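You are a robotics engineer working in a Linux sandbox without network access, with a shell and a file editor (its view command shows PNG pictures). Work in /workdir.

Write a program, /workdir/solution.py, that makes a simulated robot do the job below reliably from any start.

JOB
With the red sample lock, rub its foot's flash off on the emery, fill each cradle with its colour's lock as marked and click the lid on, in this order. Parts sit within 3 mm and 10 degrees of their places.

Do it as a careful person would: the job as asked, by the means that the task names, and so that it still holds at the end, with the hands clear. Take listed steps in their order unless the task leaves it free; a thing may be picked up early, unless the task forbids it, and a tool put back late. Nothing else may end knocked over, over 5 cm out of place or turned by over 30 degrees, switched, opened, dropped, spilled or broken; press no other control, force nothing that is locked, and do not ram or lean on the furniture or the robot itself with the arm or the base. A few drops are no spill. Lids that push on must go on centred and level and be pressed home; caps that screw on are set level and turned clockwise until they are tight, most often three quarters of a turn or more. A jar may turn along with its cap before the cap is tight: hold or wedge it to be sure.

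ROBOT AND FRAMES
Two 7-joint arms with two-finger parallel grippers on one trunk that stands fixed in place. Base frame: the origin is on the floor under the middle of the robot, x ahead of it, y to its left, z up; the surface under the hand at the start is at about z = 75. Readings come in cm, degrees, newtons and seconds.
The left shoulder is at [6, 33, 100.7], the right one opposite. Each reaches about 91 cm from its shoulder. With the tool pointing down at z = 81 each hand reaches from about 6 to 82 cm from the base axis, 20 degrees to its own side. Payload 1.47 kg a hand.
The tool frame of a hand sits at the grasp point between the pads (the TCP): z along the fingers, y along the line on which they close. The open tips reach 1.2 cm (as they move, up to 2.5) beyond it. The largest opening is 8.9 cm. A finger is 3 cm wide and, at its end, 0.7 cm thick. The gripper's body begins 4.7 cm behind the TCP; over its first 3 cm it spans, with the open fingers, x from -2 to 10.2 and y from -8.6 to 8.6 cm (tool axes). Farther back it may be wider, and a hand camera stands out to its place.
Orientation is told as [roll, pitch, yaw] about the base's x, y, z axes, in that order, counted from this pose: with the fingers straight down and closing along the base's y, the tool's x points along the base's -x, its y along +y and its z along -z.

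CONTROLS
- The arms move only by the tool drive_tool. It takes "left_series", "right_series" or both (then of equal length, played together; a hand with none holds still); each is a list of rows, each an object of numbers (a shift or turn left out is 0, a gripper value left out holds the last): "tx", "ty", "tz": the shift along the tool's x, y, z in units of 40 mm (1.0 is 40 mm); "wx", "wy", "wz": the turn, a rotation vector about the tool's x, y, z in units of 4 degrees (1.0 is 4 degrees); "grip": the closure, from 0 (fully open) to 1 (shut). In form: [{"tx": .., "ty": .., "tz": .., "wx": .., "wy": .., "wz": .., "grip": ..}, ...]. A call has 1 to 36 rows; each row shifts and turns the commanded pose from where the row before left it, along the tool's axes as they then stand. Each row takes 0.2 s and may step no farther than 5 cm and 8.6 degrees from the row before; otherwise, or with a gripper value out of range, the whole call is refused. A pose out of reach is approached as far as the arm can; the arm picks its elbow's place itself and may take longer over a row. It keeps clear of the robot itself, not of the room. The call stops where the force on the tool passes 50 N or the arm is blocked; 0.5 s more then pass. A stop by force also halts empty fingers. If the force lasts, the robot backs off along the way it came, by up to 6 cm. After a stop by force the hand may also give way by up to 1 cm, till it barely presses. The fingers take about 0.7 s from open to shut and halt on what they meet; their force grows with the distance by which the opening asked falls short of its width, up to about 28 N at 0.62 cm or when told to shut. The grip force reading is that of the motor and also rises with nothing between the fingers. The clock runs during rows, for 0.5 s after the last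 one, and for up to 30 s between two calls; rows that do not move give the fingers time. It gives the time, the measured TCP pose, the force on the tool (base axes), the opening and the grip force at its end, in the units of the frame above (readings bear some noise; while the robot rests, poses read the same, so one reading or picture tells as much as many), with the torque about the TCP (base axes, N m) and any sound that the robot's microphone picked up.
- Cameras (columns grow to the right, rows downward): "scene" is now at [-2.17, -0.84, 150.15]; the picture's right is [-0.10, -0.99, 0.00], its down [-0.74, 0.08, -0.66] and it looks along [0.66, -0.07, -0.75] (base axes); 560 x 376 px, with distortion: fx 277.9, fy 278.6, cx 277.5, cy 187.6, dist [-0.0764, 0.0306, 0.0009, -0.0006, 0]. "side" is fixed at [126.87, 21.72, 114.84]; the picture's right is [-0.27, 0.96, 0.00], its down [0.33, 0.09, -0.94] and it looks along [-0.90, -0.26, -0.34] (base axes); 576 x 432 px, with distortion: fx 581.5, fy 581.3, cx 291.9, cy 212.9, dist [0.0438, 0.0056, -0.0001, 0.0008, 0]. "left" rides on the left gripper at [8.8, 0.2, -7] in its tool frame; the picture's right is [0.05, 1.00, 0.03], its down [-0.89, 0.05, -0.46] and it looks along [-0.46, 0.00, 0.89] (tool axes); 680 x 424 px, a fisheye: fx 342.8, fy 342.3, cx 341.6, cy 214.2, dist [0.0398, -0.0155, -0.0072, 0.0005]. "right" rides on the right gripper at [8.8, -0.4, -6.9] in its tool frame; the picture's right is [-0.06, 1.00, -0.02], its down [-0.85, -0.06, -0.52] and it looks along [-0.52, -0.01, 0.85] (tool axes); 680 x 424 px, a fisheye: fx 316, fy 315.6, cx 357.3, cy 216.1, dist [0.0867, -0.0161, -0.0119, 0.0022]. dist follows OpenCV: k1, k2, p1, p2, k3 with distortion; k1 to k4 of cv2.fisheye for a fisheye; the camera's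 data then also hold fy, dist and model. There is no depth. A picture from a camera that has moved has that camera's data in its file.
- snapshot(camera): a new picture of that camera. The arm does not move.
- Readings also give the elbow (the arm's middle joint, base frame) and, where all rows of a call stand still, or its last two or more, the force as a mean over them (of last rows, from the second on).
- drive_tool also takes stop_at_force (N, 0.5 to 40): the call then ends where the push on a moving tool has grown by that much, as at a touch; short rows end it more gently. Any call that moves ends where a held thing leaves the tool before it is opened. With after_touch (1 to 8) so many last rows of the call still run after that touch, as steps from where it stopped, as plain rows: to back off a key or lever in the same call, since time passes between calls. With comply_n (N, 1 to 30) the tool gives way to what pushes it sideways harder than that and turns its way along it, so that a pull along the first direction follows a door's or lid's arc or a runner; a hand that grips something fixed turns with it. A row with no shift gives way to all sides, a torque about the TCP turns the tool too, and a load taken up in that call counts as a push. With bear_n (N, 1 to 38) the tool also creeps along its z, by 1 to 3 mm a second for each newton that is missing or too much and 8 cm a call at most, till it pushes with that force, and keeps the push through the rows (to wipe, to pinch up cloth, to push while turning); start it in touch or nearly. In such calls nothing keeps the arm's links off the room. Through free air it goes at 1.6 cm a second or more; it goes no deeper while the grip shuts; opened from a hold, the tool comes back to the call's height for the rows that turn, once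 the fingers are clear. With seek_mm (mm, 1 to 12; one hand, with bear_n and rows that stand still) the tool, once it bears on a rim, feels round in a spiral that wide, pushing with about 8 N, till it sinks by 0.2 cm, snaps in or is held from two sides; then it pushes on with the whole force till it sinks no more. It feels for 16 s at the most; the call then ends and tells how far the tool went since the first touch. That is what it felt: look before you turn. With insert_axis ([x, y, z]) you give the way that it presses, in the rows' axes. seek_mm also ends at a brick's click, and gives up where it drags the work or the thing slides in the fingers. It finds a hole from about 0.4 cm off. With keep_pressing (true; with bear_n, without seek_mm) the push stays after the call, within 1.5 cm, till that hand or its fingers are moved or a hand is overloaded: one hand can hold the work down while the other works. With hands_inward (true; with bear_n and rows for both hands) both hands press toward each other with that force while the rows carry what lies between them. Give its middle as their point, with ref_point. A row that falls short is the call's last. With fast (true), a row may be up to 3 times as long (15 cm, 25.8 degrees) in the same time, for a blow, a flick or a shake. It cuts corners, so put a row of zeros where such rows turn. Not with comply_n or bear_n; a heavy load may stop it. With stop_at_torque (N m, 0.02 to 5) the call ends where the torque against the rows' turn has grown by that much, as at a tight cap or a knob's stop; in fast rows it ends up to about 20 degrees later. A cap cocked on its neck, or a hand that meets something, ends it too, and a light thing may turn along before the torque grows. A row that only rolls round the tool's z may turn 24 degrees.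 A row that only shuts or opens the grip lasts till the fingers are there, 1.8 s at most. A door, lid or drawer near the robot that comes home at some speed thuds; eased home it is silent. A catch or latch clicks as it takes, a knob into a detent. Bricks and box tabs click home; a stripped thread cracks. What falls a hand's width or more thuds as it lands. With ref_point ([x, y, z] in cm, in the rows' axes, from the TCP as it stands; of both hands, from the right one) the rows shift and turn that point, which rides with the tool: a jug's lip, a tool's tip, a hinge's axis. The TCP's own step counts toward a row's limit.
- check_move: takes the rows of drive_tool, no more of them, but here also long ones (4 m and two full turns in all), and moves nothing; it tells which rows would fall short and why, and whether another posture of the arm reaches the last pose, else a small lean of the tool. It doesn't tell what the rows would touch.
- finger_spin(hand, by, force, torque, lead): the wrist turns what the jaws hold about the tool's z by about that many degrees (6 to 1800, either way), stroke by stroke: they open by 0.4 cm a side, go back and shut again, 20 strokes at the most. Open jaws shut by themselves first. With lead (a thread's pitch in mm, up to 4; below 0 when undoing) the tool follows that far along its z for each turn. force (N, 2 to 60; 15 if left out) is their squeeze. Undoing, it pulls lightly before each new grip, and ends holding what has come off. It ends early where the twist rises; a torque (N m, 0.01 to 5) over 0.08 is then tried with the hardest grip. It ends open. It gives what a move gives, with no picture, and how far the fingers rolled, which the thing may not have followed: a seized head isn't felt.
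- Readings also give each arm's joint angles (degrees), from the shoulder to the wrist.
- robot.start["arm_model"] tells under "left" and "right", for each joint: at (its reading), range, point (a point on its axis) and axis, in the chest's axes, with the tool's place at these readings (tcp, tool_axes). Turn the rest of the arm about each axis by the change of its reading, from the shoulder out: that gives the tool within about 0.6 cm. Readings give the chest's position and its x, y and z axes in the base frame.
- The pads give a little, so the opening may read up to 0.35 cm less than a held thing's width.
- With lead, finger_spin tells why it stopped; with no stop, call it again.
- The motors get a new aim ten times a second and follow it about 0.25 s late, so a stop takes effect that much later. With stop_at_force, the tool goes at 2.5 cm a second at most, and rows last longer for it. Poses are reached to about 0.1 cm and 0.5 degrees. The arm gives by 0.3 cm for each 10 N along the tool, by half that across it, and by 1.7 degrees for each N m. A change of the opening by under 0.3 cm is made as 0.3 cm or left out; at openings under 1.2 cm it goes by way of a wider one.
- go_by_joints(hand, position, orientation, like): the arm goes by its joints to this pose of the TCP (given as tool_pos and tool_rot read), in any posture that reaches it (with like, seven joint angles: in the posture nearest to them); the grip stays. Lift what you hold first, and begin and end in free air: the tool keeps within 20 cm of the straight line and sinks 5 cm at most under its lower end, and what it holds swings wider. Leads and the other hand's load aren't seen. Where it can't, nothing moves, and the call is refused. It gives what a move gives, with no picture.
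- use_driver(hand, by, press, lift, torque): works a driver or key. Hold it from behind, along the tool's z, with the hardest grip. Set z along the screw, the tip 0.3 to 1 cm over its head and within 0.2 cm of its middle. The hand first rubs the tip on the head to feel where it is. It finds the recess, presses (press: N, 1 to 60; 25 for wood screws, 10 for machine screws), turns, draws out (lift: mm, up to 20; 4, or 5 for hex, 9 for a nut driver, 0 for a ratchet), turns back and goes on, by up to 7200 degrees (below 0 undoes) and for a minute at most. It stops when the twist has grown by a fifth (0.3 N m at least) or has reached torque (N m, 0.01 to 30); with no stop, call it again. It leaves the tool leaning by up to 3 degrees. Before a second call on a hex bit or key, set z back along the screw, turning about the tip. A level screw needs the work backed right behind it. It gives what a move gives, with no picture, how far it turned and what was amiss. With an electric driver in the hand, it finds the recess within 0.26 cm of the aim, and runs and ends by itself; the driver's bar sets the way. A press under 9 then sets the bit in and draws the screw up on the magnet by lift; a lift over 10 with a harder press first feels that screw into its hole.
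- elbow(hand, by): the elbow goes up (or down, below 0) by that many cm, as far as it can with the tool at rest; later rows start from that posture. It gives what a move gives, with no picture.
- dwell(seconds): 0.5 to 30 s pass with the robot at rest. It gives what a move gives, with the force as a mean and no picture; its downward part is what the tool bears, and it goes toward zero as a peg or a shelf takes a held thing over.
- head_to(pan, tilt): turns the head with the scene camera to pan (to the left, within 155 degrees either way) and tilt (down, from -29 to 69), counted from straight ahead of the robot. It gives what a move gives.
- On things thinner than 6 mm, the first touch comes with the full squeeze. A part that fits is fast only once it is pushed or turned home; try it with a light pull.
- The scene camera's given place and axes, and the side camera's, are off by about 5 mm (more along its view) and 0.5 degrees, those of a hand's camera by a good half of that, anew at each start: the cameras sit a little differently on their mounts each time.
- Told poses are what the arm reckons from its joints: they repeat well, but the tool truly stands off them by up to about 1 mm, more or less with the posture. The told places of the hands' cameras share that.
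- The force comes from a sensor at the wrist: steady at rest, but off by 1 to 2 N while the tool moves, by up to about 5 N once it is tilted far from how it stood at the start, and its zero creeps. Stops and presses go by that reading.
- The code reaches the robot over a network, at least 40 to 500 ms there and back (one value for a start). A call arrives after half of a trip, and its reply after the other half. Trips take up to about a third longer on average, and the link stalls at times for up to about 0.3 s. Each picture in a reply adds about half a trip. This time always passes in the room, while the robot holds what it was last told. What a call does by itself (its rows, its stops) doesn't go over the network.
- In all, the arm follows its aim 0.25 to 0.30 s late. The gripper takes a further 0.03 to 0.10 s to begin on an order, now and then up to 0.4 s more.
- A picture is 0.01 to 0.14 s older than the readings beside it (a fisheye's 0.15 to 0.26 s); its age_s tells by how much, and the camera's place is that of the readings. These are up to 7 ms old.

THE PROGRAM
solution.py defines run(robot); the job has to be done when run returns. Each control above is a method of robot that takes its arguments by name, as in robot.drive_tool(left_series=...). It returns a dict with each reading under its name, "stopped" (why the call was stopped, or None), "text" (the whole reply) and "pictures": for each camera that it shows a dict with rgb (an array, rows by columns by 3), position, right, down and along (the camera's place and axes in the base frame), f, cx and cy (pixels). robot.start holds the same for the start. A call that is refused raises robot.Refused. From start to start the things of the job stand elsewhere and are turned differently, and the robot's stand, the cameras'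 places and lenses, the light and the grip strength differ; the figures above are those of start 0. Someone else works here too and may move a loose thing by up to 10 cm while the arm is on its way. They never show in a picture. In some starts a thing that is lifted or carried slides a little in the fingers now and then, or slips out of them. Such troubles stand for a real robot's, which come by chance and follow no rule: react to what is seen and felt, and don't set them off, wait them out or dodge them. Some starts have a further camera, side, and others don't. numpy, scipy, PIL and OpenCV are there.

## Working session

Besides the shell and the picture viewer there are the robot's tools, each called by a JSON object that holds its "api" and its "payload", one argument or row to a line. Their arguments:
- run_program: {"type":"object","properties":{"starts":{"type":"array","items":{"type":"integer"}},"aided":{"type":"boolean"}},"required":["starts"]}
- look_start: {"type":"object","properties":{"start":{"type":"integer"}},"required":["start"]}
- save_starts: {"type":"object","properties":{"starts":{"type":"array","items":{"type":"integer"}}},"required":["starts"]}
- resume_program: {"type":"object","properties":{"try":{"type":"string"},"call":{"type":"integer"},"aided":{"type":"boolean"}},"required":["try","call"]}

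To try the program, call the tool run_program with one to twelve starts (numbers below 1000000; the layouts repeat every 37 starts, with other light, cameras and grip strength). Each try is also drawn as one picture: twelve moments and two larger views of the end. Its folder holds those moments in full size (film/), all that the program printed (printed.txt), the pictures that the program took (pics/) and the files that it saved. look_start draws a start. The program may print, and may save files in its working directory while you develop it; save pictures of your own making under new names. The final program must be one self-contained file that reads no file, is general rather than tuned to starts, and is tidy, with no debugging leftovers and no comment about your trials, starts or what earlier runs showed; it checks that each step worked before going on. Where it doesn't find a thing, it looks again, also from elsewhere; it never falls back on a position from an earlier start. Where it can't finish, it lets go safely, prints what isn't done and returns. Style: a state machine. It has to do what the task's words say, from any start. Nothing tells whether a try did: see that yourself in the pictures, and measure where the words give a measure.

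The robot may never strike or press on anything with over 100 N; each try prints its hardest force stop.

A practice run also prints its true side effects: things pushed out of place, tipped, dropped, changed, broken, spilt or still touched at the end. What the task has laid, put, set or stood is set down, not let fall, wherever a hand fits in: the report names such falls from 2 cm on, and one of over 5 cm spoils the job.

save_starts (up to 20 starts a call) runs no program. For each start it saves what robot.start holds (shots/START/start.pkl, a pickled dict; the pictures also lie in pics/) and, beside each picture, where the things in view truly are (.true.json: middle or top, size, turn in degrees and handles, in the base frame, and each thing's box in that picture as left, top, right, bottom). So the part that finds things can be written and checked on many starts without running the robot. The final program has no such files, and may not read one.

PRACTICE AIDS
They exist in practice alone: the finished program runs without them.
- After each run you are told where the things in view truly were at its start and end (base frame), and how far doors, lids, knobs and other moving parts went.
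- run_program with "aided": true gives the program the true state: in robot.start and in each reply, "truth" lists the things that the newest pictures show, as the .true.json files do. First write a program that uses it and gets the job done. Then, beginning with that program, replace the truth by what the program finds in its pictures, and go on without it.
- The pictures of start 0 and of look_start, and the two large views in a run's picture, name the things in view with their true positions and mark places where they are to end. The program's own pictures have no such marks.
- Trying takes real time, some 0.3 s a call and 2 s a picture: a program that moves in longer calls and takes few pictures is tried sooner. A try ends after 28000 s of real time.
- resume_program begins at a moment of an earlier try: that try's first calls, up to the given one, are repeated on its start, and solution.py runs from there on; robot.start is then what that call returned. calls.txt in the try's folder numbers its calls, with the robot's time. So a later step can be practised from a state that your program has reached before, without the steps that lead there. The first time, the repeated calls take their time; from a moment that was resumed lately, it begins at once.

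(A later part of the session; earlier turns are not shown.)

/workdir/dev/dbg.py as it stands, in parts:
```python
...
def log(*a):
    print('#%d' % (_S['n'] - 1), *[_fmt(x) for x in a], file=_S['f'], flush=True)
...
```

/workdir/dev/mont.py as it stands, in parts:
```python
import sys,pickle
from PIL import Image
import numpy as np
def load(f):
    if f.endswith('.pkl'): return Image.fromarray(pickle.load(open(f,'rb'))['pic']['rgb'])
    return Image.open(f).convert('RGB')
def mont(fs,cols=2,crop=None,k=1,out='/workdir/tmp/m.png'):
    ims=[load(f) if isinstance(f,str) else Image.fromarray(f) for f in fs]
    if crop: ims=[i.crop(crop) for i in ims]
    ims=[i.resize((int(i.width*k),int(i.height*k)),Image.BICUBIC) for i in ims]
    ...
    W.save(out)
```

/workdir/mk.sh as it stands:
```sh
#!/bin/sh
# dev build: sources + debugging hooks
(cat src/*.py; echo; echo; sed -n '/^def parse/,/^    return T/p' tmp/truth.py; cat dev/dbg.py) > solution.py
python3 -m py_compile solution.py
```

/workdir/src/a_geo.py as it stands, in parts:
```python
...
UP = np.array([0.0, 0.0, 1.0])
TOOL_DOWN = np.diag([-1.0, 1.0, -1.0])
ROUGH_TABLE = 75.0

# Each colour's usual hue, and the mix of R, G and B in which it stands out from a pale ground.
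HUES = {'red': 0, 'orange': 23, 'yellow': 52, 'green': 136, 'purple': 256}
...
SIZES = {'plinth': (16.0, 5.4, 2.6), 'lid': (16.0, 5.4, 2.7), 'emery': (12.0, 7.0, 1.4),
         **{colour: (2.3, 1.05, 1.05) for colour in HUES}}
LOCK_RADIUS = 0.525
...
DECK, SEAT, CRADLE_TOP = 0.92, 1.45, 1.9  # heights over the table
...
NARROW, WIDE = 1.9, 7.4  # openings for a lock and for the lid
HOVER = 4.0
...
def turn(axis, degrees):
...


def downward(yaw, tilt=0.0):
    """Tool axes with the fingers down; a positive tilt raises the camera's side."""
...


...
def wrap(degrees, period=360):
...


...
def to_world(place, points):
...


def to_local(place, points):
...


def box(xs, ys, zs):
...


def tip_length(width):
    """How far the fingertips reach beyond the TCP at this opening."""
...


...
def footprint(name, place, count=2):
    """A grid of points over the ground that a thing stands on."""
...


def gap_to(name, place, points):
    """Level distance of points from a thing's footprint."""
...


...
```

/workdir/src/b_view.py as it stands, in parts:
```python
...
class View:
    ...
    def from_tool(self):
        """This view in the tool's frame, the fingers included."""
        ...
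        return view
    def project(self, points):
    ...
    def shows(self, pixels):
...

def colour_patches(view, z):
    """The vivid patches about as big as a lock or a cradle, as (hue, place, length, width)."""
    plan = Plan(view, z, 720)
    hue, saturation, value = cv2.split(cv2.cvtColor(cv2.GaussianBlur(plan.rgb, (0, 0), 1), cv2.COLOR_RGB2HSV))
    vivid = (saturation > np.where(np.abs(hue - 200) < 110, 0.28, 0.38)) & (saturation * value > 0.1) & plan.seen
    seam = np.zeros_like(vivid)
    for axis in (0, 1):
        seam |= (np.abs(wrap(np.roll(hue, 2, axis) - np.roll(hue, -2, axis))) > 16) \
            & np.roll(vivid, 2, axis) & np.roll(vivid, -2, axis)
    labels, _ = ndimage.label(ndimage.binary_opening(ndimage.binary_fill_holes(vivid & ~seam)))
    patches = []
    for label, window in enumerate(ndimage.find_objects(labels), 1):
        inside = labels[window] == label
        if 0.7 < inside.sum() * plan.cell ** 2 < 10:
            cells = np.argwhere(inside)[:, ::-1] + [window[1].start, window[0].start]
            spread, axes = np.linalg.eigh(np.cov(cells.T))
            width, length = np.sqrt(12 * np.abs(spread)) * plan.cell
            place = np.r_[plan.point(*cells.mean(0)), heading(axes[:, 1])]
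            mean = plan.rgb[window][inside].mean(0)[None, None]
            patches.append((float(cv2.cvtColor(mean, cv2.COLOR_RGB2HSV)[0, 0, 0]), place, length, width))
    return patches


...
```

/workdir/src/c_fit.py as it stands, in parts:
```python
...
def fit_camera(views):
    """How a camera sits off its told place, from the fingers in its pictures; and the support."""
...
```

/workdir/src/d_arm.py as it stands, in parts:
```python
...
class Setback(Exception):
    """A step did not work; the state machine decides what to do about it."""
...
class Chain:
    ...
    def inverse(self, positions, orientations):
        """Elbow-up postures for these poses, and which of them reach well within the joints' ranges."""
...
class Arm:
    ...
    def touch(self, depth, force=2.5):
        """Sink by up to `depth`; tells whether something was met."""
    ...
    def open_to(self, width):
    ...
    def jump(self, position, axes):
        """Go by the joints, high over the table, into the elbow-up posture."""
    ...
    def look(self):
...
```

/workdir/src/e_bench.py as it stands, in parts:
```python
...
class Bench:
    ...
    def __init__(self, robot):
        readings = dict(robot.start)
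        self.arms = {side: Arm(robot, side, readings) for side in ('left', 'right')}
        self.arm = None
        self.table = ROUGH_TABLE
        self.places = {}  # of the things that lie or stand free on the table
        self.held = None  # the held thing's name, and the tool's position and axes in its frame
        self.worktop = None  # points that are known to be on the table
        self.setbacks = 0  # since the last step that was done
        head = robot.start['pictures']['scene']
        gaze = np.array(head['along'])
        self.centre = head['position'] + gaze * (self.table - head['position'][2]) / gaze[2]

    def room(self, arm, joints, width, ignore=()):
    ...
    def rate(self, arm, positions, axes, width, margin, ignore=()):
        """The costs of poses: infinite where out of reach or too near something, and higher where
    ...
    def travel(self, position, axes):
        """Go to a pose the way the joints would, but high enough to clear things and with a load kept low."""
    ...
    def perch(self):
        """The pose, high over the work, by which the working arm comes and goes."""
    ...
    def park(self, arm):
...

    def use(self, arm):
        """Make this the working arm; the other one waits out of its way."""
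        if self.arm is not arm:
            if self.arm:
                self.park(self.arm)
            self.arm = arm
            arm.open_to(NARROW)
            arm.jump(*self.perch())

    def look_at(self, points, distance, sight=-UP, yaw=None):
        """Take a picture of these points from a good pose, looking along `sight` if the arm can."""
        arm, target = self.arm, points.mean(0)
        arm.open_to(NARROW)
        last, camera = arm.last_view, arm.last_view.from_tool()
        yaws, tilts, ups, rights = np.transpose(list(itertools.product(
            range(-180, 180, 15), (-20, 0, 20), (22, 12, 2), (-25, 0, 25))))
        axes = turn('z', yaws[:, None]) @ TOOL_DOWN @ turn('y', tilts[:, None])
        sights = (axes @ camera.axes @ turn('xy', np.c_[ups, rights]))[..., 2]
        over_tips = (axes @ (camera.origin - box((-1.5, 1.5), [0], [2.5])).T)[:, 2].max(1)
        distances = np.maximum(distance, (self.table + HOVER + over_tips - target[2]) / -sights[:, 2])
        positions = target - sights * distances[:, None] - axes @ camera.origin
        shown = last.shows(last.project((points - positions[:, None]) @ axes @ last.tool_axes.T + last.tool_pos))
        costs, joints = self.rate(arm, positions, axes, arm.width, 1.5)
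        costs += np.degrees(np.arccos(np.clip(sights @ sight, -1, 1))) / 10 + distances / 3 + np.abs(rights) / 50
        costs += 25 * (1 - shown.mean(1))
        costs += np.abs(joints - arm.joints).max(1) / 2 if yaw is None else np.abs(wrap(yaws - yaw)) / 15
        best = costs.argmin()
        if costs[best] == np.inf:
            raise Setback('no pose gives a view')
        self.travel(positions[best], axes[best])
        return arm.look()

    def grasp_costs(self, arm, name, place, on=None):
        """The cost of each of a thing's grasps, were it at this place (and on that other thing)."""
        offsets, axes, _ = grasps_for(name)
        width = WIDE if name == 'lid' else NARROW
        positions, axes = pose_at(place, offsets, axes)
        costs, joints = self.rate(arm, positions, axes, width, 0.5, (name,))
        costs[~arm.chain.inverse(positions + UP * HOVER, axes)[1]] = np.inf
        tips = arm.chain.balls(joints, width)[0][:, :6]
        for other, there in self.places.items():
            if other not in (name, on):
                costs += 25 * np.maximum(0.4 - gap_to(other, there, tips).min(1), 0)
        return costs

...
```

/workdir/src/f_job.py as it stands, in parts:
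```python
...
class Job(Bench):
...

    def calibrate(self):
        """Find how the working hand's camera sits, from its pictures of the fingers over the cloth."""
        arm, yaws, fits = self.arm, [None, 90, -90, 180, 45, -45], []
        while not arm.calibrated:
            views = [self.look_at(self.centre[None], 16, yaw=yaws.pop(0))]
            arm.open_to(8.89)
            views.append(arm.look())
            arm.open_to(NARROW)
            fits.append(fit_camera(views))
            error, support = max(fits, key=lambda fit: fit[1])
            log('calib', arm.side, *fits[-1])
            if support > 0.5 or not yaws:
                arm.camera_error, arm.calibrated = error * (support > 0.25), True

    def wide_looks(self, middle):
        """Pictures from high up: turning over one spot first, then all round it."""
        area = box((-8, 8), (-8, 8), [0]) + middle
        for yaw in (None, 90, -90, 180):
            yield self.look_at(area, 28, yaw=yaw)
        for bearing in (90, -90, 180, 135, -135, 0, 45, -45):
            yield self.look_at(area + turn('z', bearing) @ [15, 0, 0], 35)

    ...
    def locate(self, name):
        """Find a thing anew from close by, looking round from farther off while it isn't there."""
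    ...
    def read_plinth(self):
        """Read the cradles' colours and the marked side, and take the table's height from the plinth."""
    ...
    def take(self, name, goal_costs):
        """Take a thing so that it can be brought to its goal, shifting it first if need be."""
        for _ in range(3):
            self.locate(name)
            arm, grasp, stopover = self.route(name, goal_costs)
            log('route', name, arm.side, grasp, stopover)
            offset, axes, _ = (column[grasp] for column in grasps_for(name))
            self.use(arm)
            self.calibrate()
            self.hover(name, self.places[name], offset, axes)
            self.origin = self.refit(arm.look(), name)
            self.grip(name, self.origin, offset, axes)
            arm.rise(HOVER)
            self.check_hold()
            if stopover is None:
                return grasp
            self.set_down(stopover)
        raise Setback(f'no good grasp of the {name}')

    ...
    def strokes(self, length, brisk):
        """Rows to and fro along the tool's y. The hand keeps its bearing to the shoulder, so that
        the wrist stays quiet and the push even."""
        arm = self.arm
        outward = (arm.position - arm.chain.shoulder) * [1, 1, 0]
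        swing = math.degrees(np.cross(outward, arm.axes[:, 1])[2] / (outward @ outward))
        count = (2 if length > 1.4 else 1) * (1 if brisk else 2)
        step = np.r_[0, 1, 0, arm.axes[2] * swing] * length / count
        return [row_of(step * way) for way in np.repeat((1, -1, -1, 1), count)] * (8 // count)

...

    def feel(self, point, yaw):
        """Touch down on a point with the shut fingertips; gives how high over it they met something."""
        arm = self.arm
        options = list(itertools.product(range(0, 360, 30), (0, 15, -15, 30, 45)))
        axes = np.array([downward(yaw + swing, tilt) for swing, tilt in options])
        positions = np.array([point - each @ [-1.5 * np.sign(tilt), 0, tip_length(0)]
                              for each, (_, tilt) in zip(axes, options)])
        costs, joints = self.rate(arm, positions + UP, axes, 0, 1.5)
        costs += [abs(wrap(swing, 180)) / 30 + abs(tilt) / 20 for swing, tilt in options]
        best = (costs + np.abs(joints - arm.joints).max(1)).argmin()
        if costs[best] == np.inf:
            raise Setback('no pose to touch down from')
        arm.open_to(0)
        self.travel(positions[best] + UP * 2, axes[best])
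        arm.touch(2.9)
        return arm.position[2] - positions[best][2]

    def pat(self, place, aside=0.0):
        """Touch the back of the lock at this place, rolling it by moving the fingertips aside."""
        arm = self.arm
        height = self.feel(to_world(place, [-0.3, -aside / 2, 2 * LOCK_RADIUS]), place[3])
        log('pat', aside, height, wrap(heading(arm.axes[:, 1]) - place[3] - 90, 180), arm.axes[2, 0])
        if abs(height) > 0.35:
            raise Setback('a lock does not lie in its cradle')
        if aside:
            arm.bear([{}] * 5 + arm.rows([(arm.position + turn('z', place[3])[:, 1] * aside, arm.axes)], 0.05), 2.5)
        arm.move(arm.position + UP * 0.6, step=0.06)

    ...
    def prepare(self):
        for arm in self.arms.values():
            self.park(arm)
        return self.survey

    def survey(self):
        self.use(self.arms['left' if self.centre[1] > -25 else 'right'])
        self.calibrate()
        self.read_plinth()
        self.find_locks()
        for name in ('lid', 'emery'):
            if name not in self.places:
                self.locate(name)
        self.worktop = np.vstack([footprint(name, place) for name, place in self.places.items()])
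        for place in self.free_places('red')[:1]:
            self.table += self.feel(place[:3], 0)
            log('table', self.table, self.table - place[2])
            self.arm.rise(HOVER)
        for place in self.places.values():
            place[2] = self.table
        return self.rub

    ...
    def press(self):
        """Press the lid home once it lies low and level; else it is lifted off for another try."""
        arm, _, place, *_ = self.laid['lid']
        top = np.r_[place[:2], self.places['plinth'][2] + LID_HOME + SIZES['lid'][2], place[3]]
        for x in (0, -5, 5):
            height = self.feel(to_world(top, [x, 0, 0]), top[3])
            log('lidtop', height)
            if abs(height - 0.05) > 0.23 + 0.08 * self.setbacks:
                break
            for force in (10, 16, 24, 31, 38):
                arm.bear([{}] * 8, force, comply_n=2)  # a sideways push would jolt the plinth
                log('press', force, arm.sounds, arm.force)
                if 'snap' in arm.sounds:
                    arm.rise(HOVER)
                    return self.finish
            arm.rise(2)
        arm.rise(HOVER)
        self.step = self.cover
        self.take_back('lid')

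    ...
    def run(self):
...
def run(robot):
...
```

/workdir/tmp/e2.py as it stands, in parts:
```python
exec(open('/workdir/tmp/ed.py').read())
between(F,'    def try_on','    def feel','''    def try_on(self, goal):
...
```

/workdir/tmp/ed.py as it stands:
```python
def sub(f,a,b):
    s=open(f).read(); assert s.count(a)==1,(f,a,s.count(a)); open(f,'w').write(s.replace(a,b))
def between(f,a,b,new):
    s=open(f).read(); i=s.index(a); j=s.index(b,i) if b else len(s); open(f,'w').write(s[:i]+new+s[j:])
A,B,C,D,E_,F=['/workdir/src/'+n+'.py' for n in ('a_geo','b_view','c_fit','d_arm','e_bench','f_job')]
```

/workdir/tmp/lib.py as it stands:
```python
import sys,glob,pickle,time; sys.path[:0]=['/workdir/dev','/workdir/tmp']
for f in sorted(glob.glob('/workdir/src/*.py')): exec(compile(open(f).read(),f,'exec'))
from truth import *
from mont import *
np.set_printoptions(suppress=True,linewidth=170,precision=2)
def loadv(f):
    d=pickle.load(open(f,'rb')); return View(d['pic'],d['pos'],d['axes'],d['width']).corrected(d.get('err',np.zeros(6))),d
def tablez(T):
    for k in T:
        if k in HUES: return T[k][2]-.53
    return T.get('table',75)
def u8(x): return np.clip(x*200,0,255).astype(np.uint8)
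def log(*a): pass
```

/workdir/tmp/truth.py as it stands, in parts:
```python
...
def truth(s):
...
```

```bash
cd /workdir && python3 -c "
exec(open('tmp/lib.py').read())
for k in range(37):
    st=pickle.load(open(f'shots/{k}/start.pkl','rb')); print(k,st['head pan, tilt'],st['left_tool_pos'],st['right_tool_pos'],list(st['pictures']))
from PIL import Image
fs=sorted(glob.glob('runs/050_start35/pics/*.png'))
print([f[-14:] for f in fs[:16]])
ims=[cv2.resize(np.array(Image.open(f).convert('RGB')),(480,300)) for f in fs[:15]]
for im,f in zip(ims,fs): cv2.putText(im,f[-14:],(5,20),0,.7,(255,0,0),2)
Image.fromarray(np.vstack([np.hstack(ims[i:i+3]) for i in range(0,15,3)])).save('tmp/m.png')
"; cat runs/050_start35/printed.txt
```

```text
0 [-6.0, 48.5] [41.03, 21.41, 109.55] [44.49, -12.67, 100.75] ['scene', 'right', 'left', 'side']
1 [29.6, 55.8] [38.99, 50.87, 107.28] [55.24, 0.41, 97.88] ['scene', 'right', 'left', 'side']
2 [-9.8, 48.0] [36.17, 14.99, 108.69] [44.13, -13.93, 102.34] ['scene', 'right', 'left', 'side']
3 [-6.7, 52.8] [42.03, 19.31, 101.09] [44.82, -11.59, 102.94] ['scene', 'right', 'left', 'side']
4 [20.5, 50.5] [43.68, 46.85, 105.61] [45.92, 6.17, 103.05] ['scene', 'right', 'left', 'side']
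5 [22.5, 54.7] [39.89, 47.24, 107.66] [38.66, 6.15, 106.07] ['scene', 'right', 'left', 'side']
6 [22.4, 53.6] [37.77, 51.74, 108.98] [45.4, 9.04, 102.08] ['scene', 'right', 'left', 'side']
7 [26.0, 54.0] [37.67, 51.75, 106.46] [46.27, 0.29, 105.56] ['scene', 'right', 'left', 'side']
8 [-7.2, 49.1] [35.77, 16.14, 109.6] [41.3, -20.94, 109.0] ['scene', 'right', 'left', 'side']
9 [25.0, 53.6] [44.86, 47.61, 106.28] [46.27, 2.07, 107.61] ['scene', 'right', 'left', 'side']
10 [-8.0, 50.8] [43.17, 16.57, 101.83] [37.08, -12.54, 109.08] ['scene', 'right', 'left', 'side']
11 [-1.3, 49.1] [46.65, 26.01, 100.56] [45.73, -7.25, 101.16] ['scene', 'right', 'left', 'side']
12 [0.2, 51.7] [44.43, 25.89, 101.56] [44.06, -14.08, 98.93] ['scene', 'right', 'left', 'side']
13 [1.8, 51.7] [45.39, 28.11, 101.11] [37.97, -9.59, 106.8] ['scene', 'right', 'left', 'side']
14 [-17.8, 48.3] [44.08, 13.9, 101.04] [56.27, -35.75, 103.94] ['scene', 'right', 'left', 'side']
15 [25.4, 54.3] [35.21, 52.43, 105.47] [45.57, 8.15, 102.9] ['scene', 'right', 'left', 'side']
16 [16.5, 50.1] [35.38, 53.46, 110.01] [46.07, 4.54, 99.16] ['scene', 'right', 'left', 'side']
17 [32.0, 52.1] [40.2, 47.9, 99.79] [45.71, 7.06, 104.25] ['scene', 'right', 'left', 'side']
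18 [-1.3, 51.1] [40.5, 22.4, 104.78] [38.24, -8.37, 108.04] ['scene', 'right', 'left', 'side']
19 [-13.8, 50.1] [45.1, 10.4, 100.25] [42.21, -19.11, 105.56] ['scene', 'right', 'left', 'side']
20 [-3.9, 50.2] [48.79, 21.88, 99.48] [45.23, -9.71, 99.96] ['scene', 'right', 'left', 'side']
21 [32.6, 56.8] [40.1, 50.08, 105.51] [46.11, 4.12, 102.08] ['scene', 'right', 'left', 'side']
22 [22.4, 51.4] [35.0, 51.98, 103.32] [45.76, 7.08, 100.58] ['scene', 'right', 'left', 'side']
23 [3.1, 50.0] [39.75, 23.66, 106.26] [45.11, -10.15, 99.98] ['scene', 'right', 'left', 'side']
24 [-20.1, 49.3] [44.35, 13.18, 103.94] [44.42, -24.61, 107.71] ['scene', 'right', 'left', 'side']
25 [-18.2, 48.1] [37.63, 10.94, 108.92] [40.73, -32.53, 109.52] ['scene', 'right', 'left', 'side']
26 [-2.3, 52.1] [41.83, 19.88, 108.76] [45.07, -10.42, 105.2] ['scene', 'right', 'left', 'side']
27 [-3.2, 54.3] [43.46, 15.88, 106.26] [41.94, -19.56, 103.72] ['scene', 'right', 'left', 'side']
28 [-12.2, 49.4] [43.84, 14.83, 105.34] [41.13, -21.27, 103.77] ['scene', 'right', 'left', 'side']
29 [41.5, 53.3] [39.96, 48.66, 100.54] [39.04, 2.61, 108.01] ['scene', 'right', 'left', 'side']
30 [31.0, 52.8] [30.34, 43.3, 105.02] [45.58, 8.01, 102.48] ['scene', 'right', 'left', 'side']
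31 [2.4, 50.8] [41.56, 20.28, 107.48] [42.76, -17.7, 104.16] ['scene', 'right', 'left', 'side']
32 [6.2, 52.7] [50.6, 42.44, 102.97] [38.55, -6.81, 109.27] ['scene', 'right', 'left', 'side']
33 [-13.5, 49.8] [41.73, 20.0, 104.92] [43.11, -16.73, 99.8] ['scene', 'right', 'left', 'side']
34 [-15.2, 47.0] [36.29, 14.74, 109.56] [42.13, -19.28, 107.34] ['scene', 'right', 'left', 'side']
35 [23.7, 39.1] [50.2, 40.64, 99.66] [38.6, -6.42, 107.94] ['scene', 'right', 'left', 'side']
36 [0.8, 50.6] [43.25, 16.51, 103.66] [55.5, -19.05, 98.44] ['scene', 'right', 'left', 'side']
['s/000_left.png', '/000_right.png', '/000_scene.png', 's/000_side.png', 's/010_left.png', 's/013_left.png', 's/016_left.png', 's/020_left.png', 's/025_left.png', 's/029_left.png', 's/032_left.png', 's/034_left.png', 's/037_left.png', 's/039_left.png', 's/049_left.png', 's/051_left.png']
```

View /workdir/tmp/m.png

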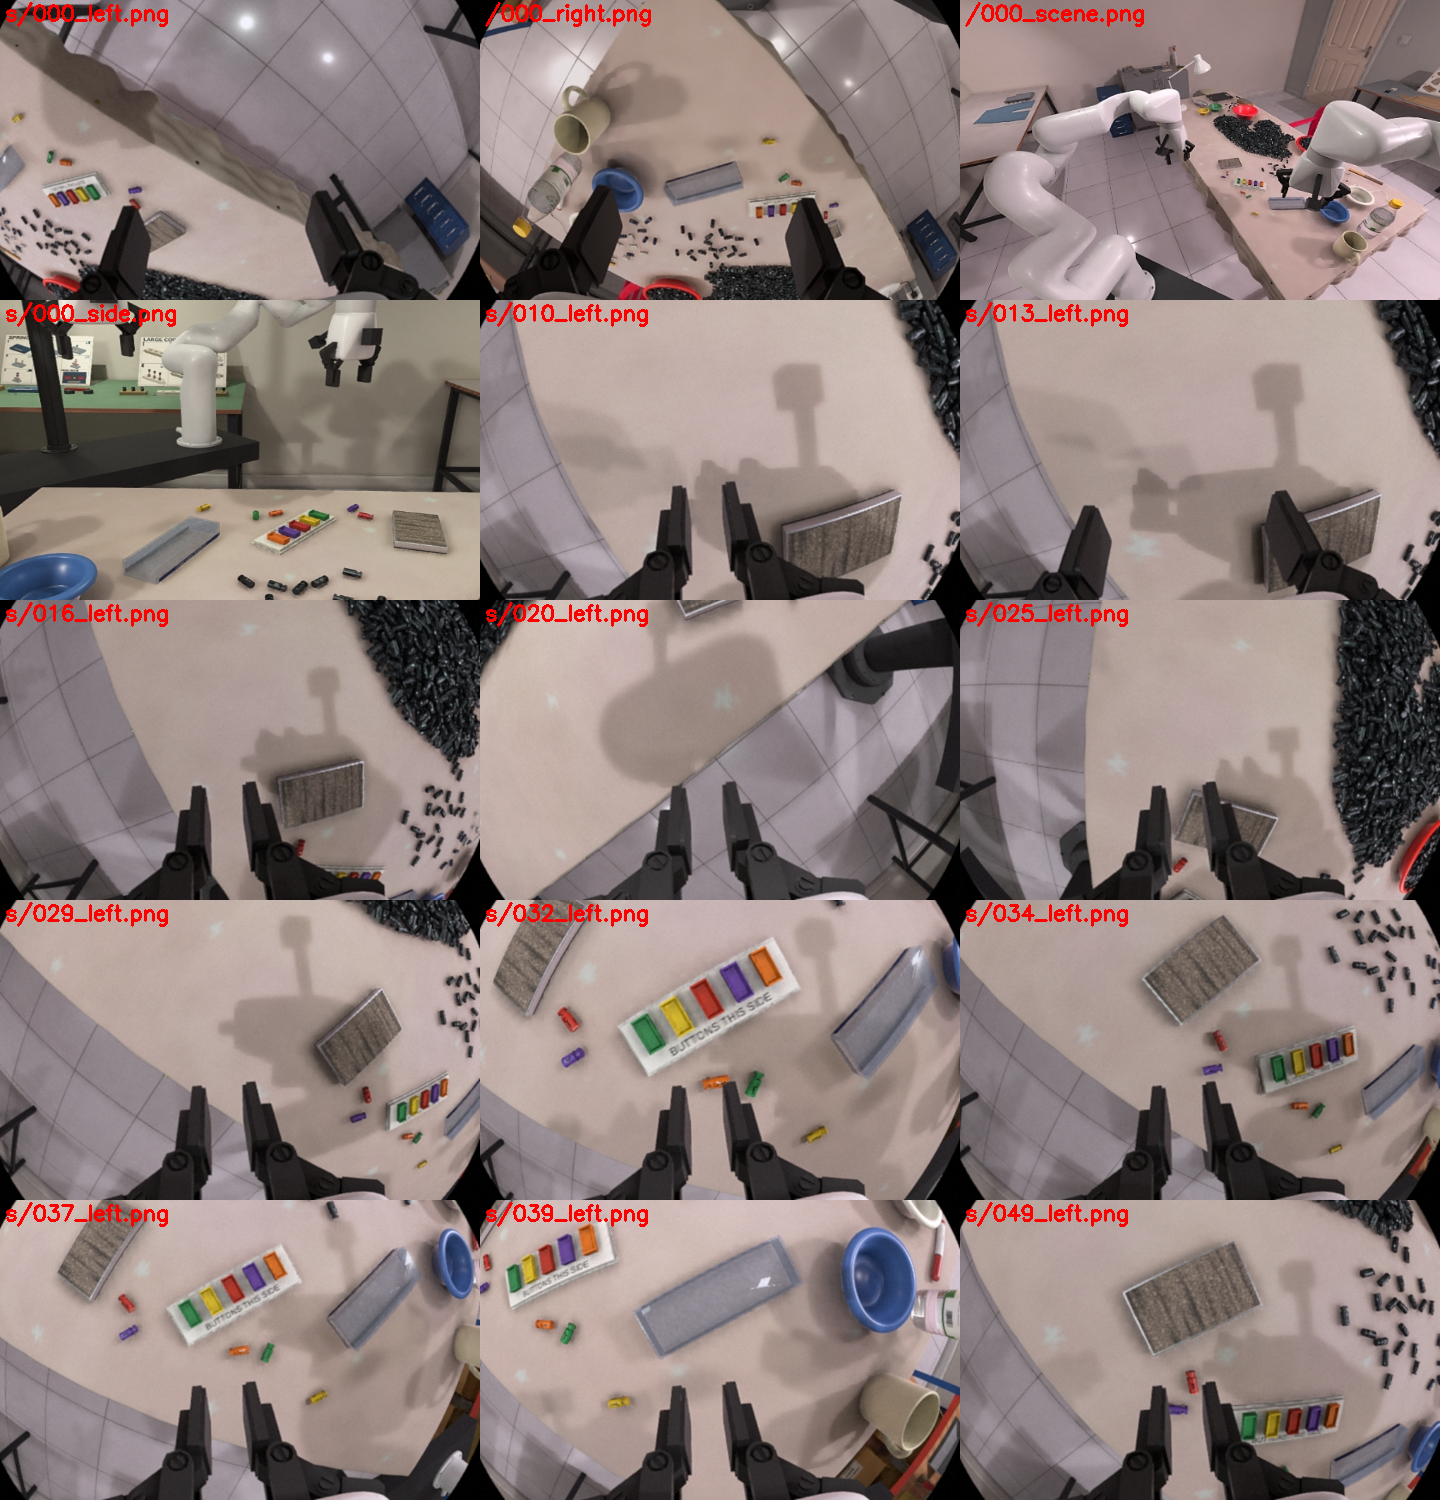

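```bash
cd /workdir && cat > tmp/sw.py <<'EOF'
exec(open('/workdir/tmp/lib.py').read())
import json
from PIL import Image
L=pickle.load(open('tmp/layouts.pkl','rb'))
def spot_colours(picture):
    xs, ys = np.meshgrid(np.arange(25, 90, 0.25), np.arange(-70, 70, 0.25))
    points = np.dstack([xs, ys, np.full_like(xs, ROUGH_TABLE)])
    local = (points + UP * CRADLE_TOP - picture['position']) @ np.transpose([picture[key] for key in ('right', 'down', 'along')])
    pixels = local[..., :2] / local[..., 2:] * picture['f'] + [picture['cx'], picture['cy']]
    rgb = cv2.remap(np.float32(picture['rgb']), np.float32(pixels), None, cv2.INTER_LINEAR) + 10
    ground = cv2.morphologyEx(rgb, cv2.MORPH_CLOSE, np.ones((21,21),np.uint8))
    hue, saturation, value = cv2.split(cv2.cvtColor(rgb / ground, cv2.COLOR_RGB2HSV))
    vivid = (saturation * value > 0.12) & (saturation > 0.25) & (ground.min(2) > .6*ground.max(2))
    shares = np.min([cv2.GaussianBlur(np.float32(vivid & (np.abs(wrap(hue - each)) < 25)), (0, 0), 20) for each in HUES.values()], axis=0)
    i=np.unravel_index(shares.argmax(),shares.shape)
    far=np.linalg.norm(points-points[i],axis=2)>25
    return points[i], shares.max()*1000, shares[far].max()*1000
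seen=set(); R=[]
for f in sorted(glob.glob('runs/*/pics/000_scene.png'))+sorted(glob.glob('shots/*/pics/000_scene.png')):
    s=int(f.split('/')[1].split('start')[-1])
    if s in seen or f.startswith('runs/051'): continue
    seen.add(s)
    p=json.load(open(f[:-4]+'.json')); p['rgb']=np.array(Image.open(f).convert('RGB'))
    pt,a,b=spot_colours(p); R.append((s%37,s,np.linalg.norm(pt[:2]-L[s%37]['plinth'][:2]),a,b))
for k in range(37): print(k,'  '.join('%d: e%.0f %.1f/%.1f'%r[1:] for r in R if r[0]==k))
EOF
python3 tmp/sw.py
```

```text
0 0: e2 19.5/0.0  37: e2 18.6/0.0  74: e1 15.2/0.0  111: e1 22.3/0.0  148: e1 16.5/0.0
1 1: e2 15.4/0.0  38: e2 22.9/0.0  75: e1 15.0/0.0
2 2: e3 20.1/0.1  39: e2 14.7/0.0  76: e3 20.2/0.0
3 3: e1 22.9/0.1  40: e1 14.0/0.0  77: e2 18.3/0.0
4 4: e2 22.0/0.3  41: e0 21.0/0.0  78: e2 17.0/0.9
5 5: e2 20.5/0.0  42: e1 21.1/0.0  79: e2 21.8/0.0  153: e1 19.0/0.0
6 6: e2 15.2/0.1  43: e1 17.3/0.2  80: e2 15.9/0.1
7 7: e1 18.1/0.0  44: e1 16.0/0.0  81: e1 16.0/0.0
8 8: e2 21.1/0.0  45: e1 14.7/0.0
9 9: e3 15.5/0.0  46: e3 17.0/0.0  157: e2 14.3/0.0
10 10: e2 15.9/0.0  47: e0 11.2/0.0
11 11: e1 17.7/0.0  48: e1 19.4/0.0  85: e1 20.8/0.0
12 12: e2 15.5/0.0  49: e1 18.0/0.0  86: e2 16.1/0.0
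13 13: e2 25.8/0.0  50: e1 17.0/0.0  161: e1 20.4/0.0
14 14: e2 21.2/0.1  51: e3 20.7/0.1  162: e1 19.0/0.1
15 15: e3 18.2/0.0  52: e1 18.0/0.0
16 16: e3 14.4/0.0  53: e2 15.6/0.0  164: e3 19.8/0.0
17 17: e3 13.3/0.0  54: e2 14.8/0.0
18 18: e2 16.6/0.5  55: e2 13.3/0.3  166: e86 0.0/0.0
19 19: e1 21.2/0.1  56: e0 13.7/0.0
20 20: e2 16.1/0.0  57: e2 19.2/0.0  168: e1 18.0/0.0
21 21: e2 16.9/0.0  58: e2 19.2/0.0  169: e2 21.3/0.0
22 22: e0 19.2/0.1  59: e1 15.6/0.2
23 23: e3 12.6/0.0  60: e1 19.0/0.0  97: e0 16.4/0.0
24 24: e1 21.0/0.0  61: e2 21.5/0.3  172: e1 20.2/0.4
25 25: e3 19.9/0.0
26 26: e2 20.7/0.0
27 27: e2 16.3/0.0
28 28: e1 20.3/0.0
29 29: e2 16.0/0.9
30 30: e2 19.4/0.0
31 31: e2 13.8/0.0
32 32: e2 19.4/0.3
33 33: e1 15.1/0.1
34 34: e2 19.3/0.0
35 35: e1 17.8/0.0
36 36: e2 15.8/0.0
```

View /workdir/runs/049_start166/pics/000_scene.png

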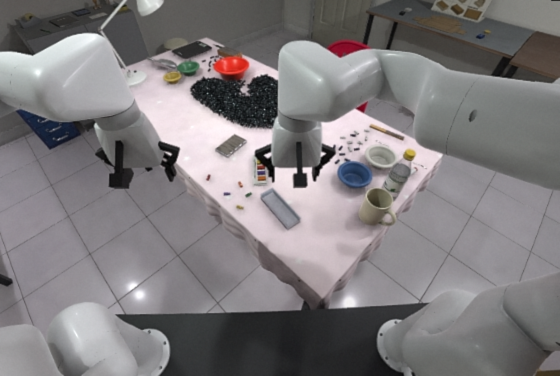

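```bash
cd /workdir && cat > tmp/e104.py <<'EOF'
exec(open('/workdir/tmp/ed.py').read())
sub(B,'''def colour_patches(view, z):''','''def spot_work(picture):
    """Where the head's picture shows small spots of all five colours close together on a pale ground;
    if it shows none, the point of the table that the head looks at."""
    origin, axes = picture['position'], np.transpose([picture[way] for way in ('right', 'down', 'along')])
    xs, ys = np.meshgrid(np.arange(25, 90, 0.25), np.arange(-70, 70, 0.25))
    points = np.dstack([xs, ys, np.full_like(xs, ROUGH_TABLE)])
    local = (points + UP * CRADLE_TOP - origin) @ axes
    pixels = local[..., :2] / local[..., 2:] * picture['f'] + [picture['cx'], picture['cy']]
    rgb = cv2.remap(np.float32(picture['rgb']), np.float32(pixels), None, cv2.INTER_LINEAR) + 10
    ground = cv2.morphologyEx(rgb, cv2.MORPH_CLOSE, np.ones((21, 21), np.uint8))
    hue, saturation, value = cv2.split(cv2.cvtColor(rgb / ground, cv2.COLOR_RGB2HSV))
    vivid = (saturation > 0.25) & (saturation * value > 0.12) & (ground.min(2) > 0.6 * ground.max(2))
    shares = np.min([cv2.GaussianBlur(np.float32(vivid & (np.abs(wrap(hue - usual)) < 25)), (0, 0), 20)
                     for usual in HUES.values()], axis=0)
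    if shares.max() > 0.004:
        return points.reshape(-1, 3)[shares.argmax()]
    return origin + axes[:, 2] * (ROUGH_TABLE - origin[2]) / axes[2, 2]


def colour_patches(view, z):''')
sub(E_,'''        head = robot.start['pictures']['scene']
        gaze = np.array(head['along'])
        self.centre = head['position'] + gaze * (self.table - head['position'][2]) / gaze[2]
''','')
sub(E_,'''        self.table = ROUGH_TABLE
''','''        self.table = ROUGH_TABLE
        self.centre = None  # a point of the table amid the job's things
''')
between(E_,'''    def use(self, arm):''','''    def grasp_costs''','''    def use(self, arm):
        """Make this the working arm; the other one waits out of its way."""
        if self.arm is not arm:
            if self.arm:
                self.park(self.arm)
            self.arm = arm
            arm.open_to(NARROW)
            arm.jump(*self.perch())
        self.calibrate()

    def calibrate(self):
        """Find how the working hand's camera sits, from its pictures of the fingers over the cloth."""
        arm, yaws, fits = self.arm, [None, 90, -90, 180, 45, -45], []
        while not arm.calibrated:
            self.travel(*self.view_pose(arm, self.centre[None], 16, -UP, yaws.pop(0))[:2])
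            views = [arm.look()]
            arm.open_to(8.89)
            views.append(arm.look())
            arm.open_to(NARROW)
            fits.append(fit_camera(views))
            error, support = max(fits, key=lambda fit: fit[1])
            log('calib', arm.side, *fits[-1])
            if support > 0.5 or not yaws:
                arm.camera_error, arm.calibrated = error * (support > 0.25), True

    def hand_over(self, plan):
        """The pose that `plan` gives for the working arm; the other arm takes over where it does far better."""
        position, axes, cost = plan(self.arm)
        for other in self.arms.values():
            if other is not self.arm and cost > 15 and plan(other)[2] + 15 < cost:
                log('handover', other.side, cost, plan(other)[2])
                self.use(other)
                return plan(other)[:2]
        if cost == np.inf:
            raise Setback('neither arm reaches there')
        return position, axes

    def view_pose(self, arm, points, distance, sight, yaw):
        """The best pose for a picture of these points, looking along `sight` if the arm can; and its cost."""
        last, camera = arm.last_view, arm.last_view.from_tool()
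        yaws, tilts, ups, rights = np.transpose(list(itertools.product(
            range(-180, 180, 15), (-20, 0, 20), (22, 12, 2), (-25, 0, 25))))
        axes = turn('z', yaws[:, None]) @ TOOL_DOWN @ turn('y', tilts[:, None])
        sights = (axes @ camera.axes @ turn('xy', np.c_[ups, rights]))[..., 2]
        over_tips = (axes @ (camera.origin - box((-1.5, 1.5), [0], [2.5])).T)[:, 2].max(1)
        target = points.mean(0)
        distances = np.maximum(distance, (self.table + HOVER + over_tips - target[2]) / -sights[:, 2])
        positions = target - sights * distances[:, None] - axes @ camera.origin
        shown = last.shows(last.project((points - positions[:, None]) @ axes @ last.tool_axes.T + last.tool_pos))
        costs, joints = self.rate(arm, positions, axes, NARROW, 1.5)
        costs += np.degrees(np.arccos(np.clip(sights @ sight, -1, 1))) / 10 + distances / 3 + np.abs(rights) / 50
        costs += 25 * (1 - shown.mean(1))
        costs += np.abs(joints - arm.joints).max(1) / 2 if yaw is None else np.abs(wrap(yaws - yaw)) / 15
        best = costs.argmin()
        return positions[best], axes[best], costs[best]

    def look_at(self, points, distance, sight=-UP, yaw=None):
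        self.arm.open_to(NARROW)
        self.travel(*self.hand_over(lambda arm: self.view_pose(arm, points, distance, sight, yaw)))
        return self.arm.look()

''')
between(F,'''    def calibrate(self):''','''    def wide_looks''','')
sub(F,'''            self.use(arm)
            self.calibrate()
''','''            self.use(arm)
''')
sub(F,'''        self.use(self.arms['left' if self.centre[1] > -25 else 'right'])
        self.calibrate()
        self.read_plinth()
''','''        self.use(self.arms['left' if self.centre[1] > -18 else 'right'])
        self.read_plinth()
        self.centre = self.places['plinth'][:3] * NEAR_SIDE
''')
sub(F,'''            self.park(arm)
        return self.survey
''','''            self.park(arm)
        self.centre = spot_work(self.robot.snapshot(camera='scene')['pictures']['scene']) * NEAR_SIDE
        log('centre', self.centre)
        return self.survey
''')
sub(A,'''ROUGH_TABLE = 75.0
''','''ROUGH_TABLE = 75.0
NEAR_SIDE = (0.85, 0.85, 1)  # brings a point of the table a little nearer to the robot
''')
between(F,'''    def feel(self, point, yaw):''','''    def pat(''','''    def feel(self, point, yaw):
        """Touch down on a point with the shut fingertips; gives how high over it they met something."""
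        options = list(itertools.product(range(0, 360, 30), (0, 15, -15, 30, 45)))
        axes = np.array([downward(yaw + swing, tilt) for swing, tilt in options])
        positions = np.array([point - each @ [-1.5 * np.sign(tilt), 0, tip_length(0)]
                              for each, (_, tilt) in zip(axes, options)])

        def plan(arm):
            costs, joints = self.rate(arm, positions + UP, axes, 0, 1.5)
            costs += [abs(wrap(swing, 180)) / 30 + abs(tilt) / 20 for swing, tilt in options]
            best = (costs + np.abs(joints - arm.joints).max(1)).argmin()
            return positions[best], axes[best], costs[best]

        position, orientation = self.hand_over(plan)
        self.arm.open_to(0)
        self.travel(position + UP * 2, orientation)
        self.arm.touch(2.9)
        return self.arm.position[2] - position[2]

''')
sub(F,'''        arm = self.arm
        height = self.feel(to_world(place, [-0.3, -aside / 2, 2 * LOCK_RADIUS]), place[3])
''','''        height = self.feel(to_world(place, [-0.3, -aside / 2, 2 * LOCK_RADIUS]), place[3])
        arm = self.arm
''')
sub(F,'''        arm, _, place, *_ = self.laid['lid']
''','''        place = self.laid['lid'][2]
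''')
sub(F,'''            height = self.feel(to_world(top, [x, 0, 0]), top[3])
''','''            height = self.feel(to_world(top, [x, 0, 0]), top[3])
            arm = self.arm
''')
EOF
python3 tmp/e104.py && ./mk.sh && grep -n "sounds" src/*.py
```

```text
src/d_arm.py:79:        self.sounds = []
src/d_arm.py:106:            self.sounds += [reply['heard']] if reply.get('heard') else []
src/f_job.py:418:        arm.sounds.clear()
src/f_job.py:437:                log('press', force, arm.sounds, arm.force)
src/f_job.py:438:                if 'snap' in arm.sounds:
```

```bash
cd /workdir && python3 - <<'EOF'
exec(open('/workdir/tmp/ed.py').read())
sub(D,"        self.sounds = []\n","        self.sounds = readings.setdefault('sounds', [])\n")
EOF
nproc; cat > tmp/mc.py <<'EOF'
import os; os.environ['OMP_NUM_THREADS']='1'; os.environ['OPENBLAS_NUM_THREADS']='1'
exec(open('/workdir/tmp/lib.py').read())
import io,contextlib
L=pickle.load(open('/workdir/tmp/layouts.pkl','rb'))
for k in (34,35): L[k]['plinth'][3]+=180
KEY=('plinth','emery','lid','red')
def align(P,M):
    a=np.array([P[n][:2] for n in KEY]); b=M; ca,cb=a.mean(0),b.mean(0)
    A_,B_=(a-ca)@[1,1j],(b-cb)@[1,1j]; th=np.degrees(np.angle((A_*B_.conj()).sum()))
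    return np.r_[ca-turn('z',th)[:2,:2]@cb,0,th]
M=np.array([L[0][n][:2] for n in KEY]); M-=M.mean(0)
for _ in range(3):
    FR={k:align(P,M) for k,P in L.items()}
    M=np.mean([[to_local(FR[k],P[n][:3])[:2] for n in KEY] for k,P in L.items()],0)
LOC={k:{n:np.r_[to_local(FR[k],p[:3]),p[3]-FR[k][3]] for n,p in P.items()} for k,P in L.items()}
def sample(seed):
    if seed<37: 
        P={n:np.r_[p[:2],75.5,p[3]] for n,p in L[seed].items() if n in SIZES}
        for n,t in truth(seed).items():
            if n in HUES: P[n][3]=t[3]
        return P
    g=np.random.default_rng(seed); fr=FR[g.integers(37)]+g.normal(0,1,4)*[1.5,2,0,4]; P={}; z=75+g.uniform(-1,1)
    for n in SIZES:
        while True:
            p=LOC[g.integers(37)][n]+g.normal(0,1,4)*[1,1,0,10]
            if n in ('lid',) or (n in HUES and n!='red'): p[3]=g.uniform(0,360)
            if n=='red': p[3]=wrap(p[3]-RY,180)+RY
            if n=='lid' and g.random()<.3: p[:2]+=g.uniform(-7,7,2)
            q=np.r_[to_world(fr,p[:3])[:2],z,p[3]+fr[3]]
            if all(gap_to(o,r,footprint(n,q,9)).min()>1.5 for o,r in P.items()): P[n]=q; break
    return P
RY=np.median([wrap(truth(k)['red'][3]-FR[k][3]) for k in L if 'red' in truth(k)])
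class FA(Arm):
    def set(s,p,a):
        s.readings[s.side+'_tool_pos']=np.array(p); s.readings[s.side+'_tool_rot']=Rotation.from_matrix(a@TOOL_DOWN).as_euler('xyz',degrees=True)
        s.readings[s.side+'_joint angles']=np.degrees(s.chain.inverse(np.array(p)[None],a[None])[0][0])
    def follow(s,poses,step=0): s.set(*poses[-1])
    def jump(s,p,a): s.set(p,a)
    def rise(s,h): s.set(s.position+UP*h,s.axes)
    def approach(s,p,a): s.set(p,a)
    def touch(s,d,f=0): s.set(s.position-UP*{.8:.4,1.4:.8,2.9:2}.get(d,d-.4),s.axes); return True
    def bear(s,*a,**k): s.sounds.append('snap')
    def open_to(s,w): s.readings[s.side+'_width']=w
    def drive(s,rows,**k): s.readings[s.side+'_width']=5.5 if s.width>5 else 1.0
    def look(s): return s.last_view
Arm=FA
held_shift=flash_left=slot_offset=lambda *a:0
fit_shape=lambda v,sh,p,*a,**k:(p,1)
fit_camera=lambda v:(np.zeros(6),1)
find_neck=lambda v,p:(1,0)
class FJ(Job):
    def spot(s,v,n,g): return s.places.get(n,s.T[n])
    def refine(s,v,n,r): return r
    def read_plinth(s): s.locate('plinth'); s.order=list(np.random.default_rng(s.seed).permutation(list(HUES))); s.table=s.T['plinth'][2]
    def find_locks(s):
        list(itertools.islice(s.wide_looks((s.centre+s.places['plinth'][:3])/2),2)); s.places.update(s.T)
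EV=[]
def log(*a):
    if a[0]=='handover' or (a[0]=='route' and a[4] is not None): EV.append('%s:%s'%(a[0][0],a[1]))
class R:
    class Refused(Exception): pass
    def snapshot(s,camera): return s.start
def one(seed):
    global spot_work
    r=R(); r.start=pickle.load(open(f'/workdir/shots/{seed%37}/start.pkl','rb')); j=FJ(r); j.seed=seed; j.T=sample(seed); T0=copy.deepcopy(j.T)
    spot_work=lambda p:np.r_[j.T['plinth'][:2],75]
    EV.clear(); o=io.StringIO()
    with contextlib.redirect_stdout(o): j.run()
    t=o.getvalue().splitlines()
    return seed,list(EV),t,T0
if __name__=='__main__' and len(sys.argv)>2:
    from multiprocessing import Pool
    bad=0;n=0;ho=0;so=0
    with Pool(os.cpu_count() if os.cpu_count()<9 else 8) as p:
        for seed,ev,t,T in p.imap(one,range(int(sys.argv[1]),int(sys.argv[2]))):
            n+=1; ho+=any(e[0]=='h' for e in ev); so+=any(e[0]=='r' for e in ev)
            if t or (ev and seed<37): print(seed,ev,t[:1],t[-1:] and t[-1][:40],*[f"{n}{np.round(T[n][[0,1,3]]).astype(int)}" for n in KEY if t],flush=True)
            bad+=any('Not done' in x for x in t)
    print('bad',bad,'of',n,'handover',ho,'stopover',so)
EOF
time python3 tmp/mc.py 0 37
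```

```text
2
0 ['r:yellow', 'r:purple', 'r:green'] [] []
1 ['r:red'] [] []
2 ['r:green'] [] []
8 ['r:green', 'r:orange'] [] []
9 ['r:red'] [] []
10 ['r:purple'] [] []
11 ['r:red', 'r:purple'] [] []
12 ['r:orange'] [] []
21 ['r:purple'] [] []
24 ['r:red'] [] []
25 ['h:right', 'r:red'] [] []
28 ['r:red'] [] []
33 ['r:red'] [] []
34 ['r:green'] [] []
36 ['r:orange'] [] []
bad 0 of 37 handover 1 stopover 15
real	2m10.985s
user	3m39.634s
sys	0m0.397s
```

```bash
cd /workdir && ./mk.sh && (nohup python3 tmp/mc.py 100 400 > tmp/mc.txt 2>&1 &) ; sleep 1; echo started
```

```text
started
```

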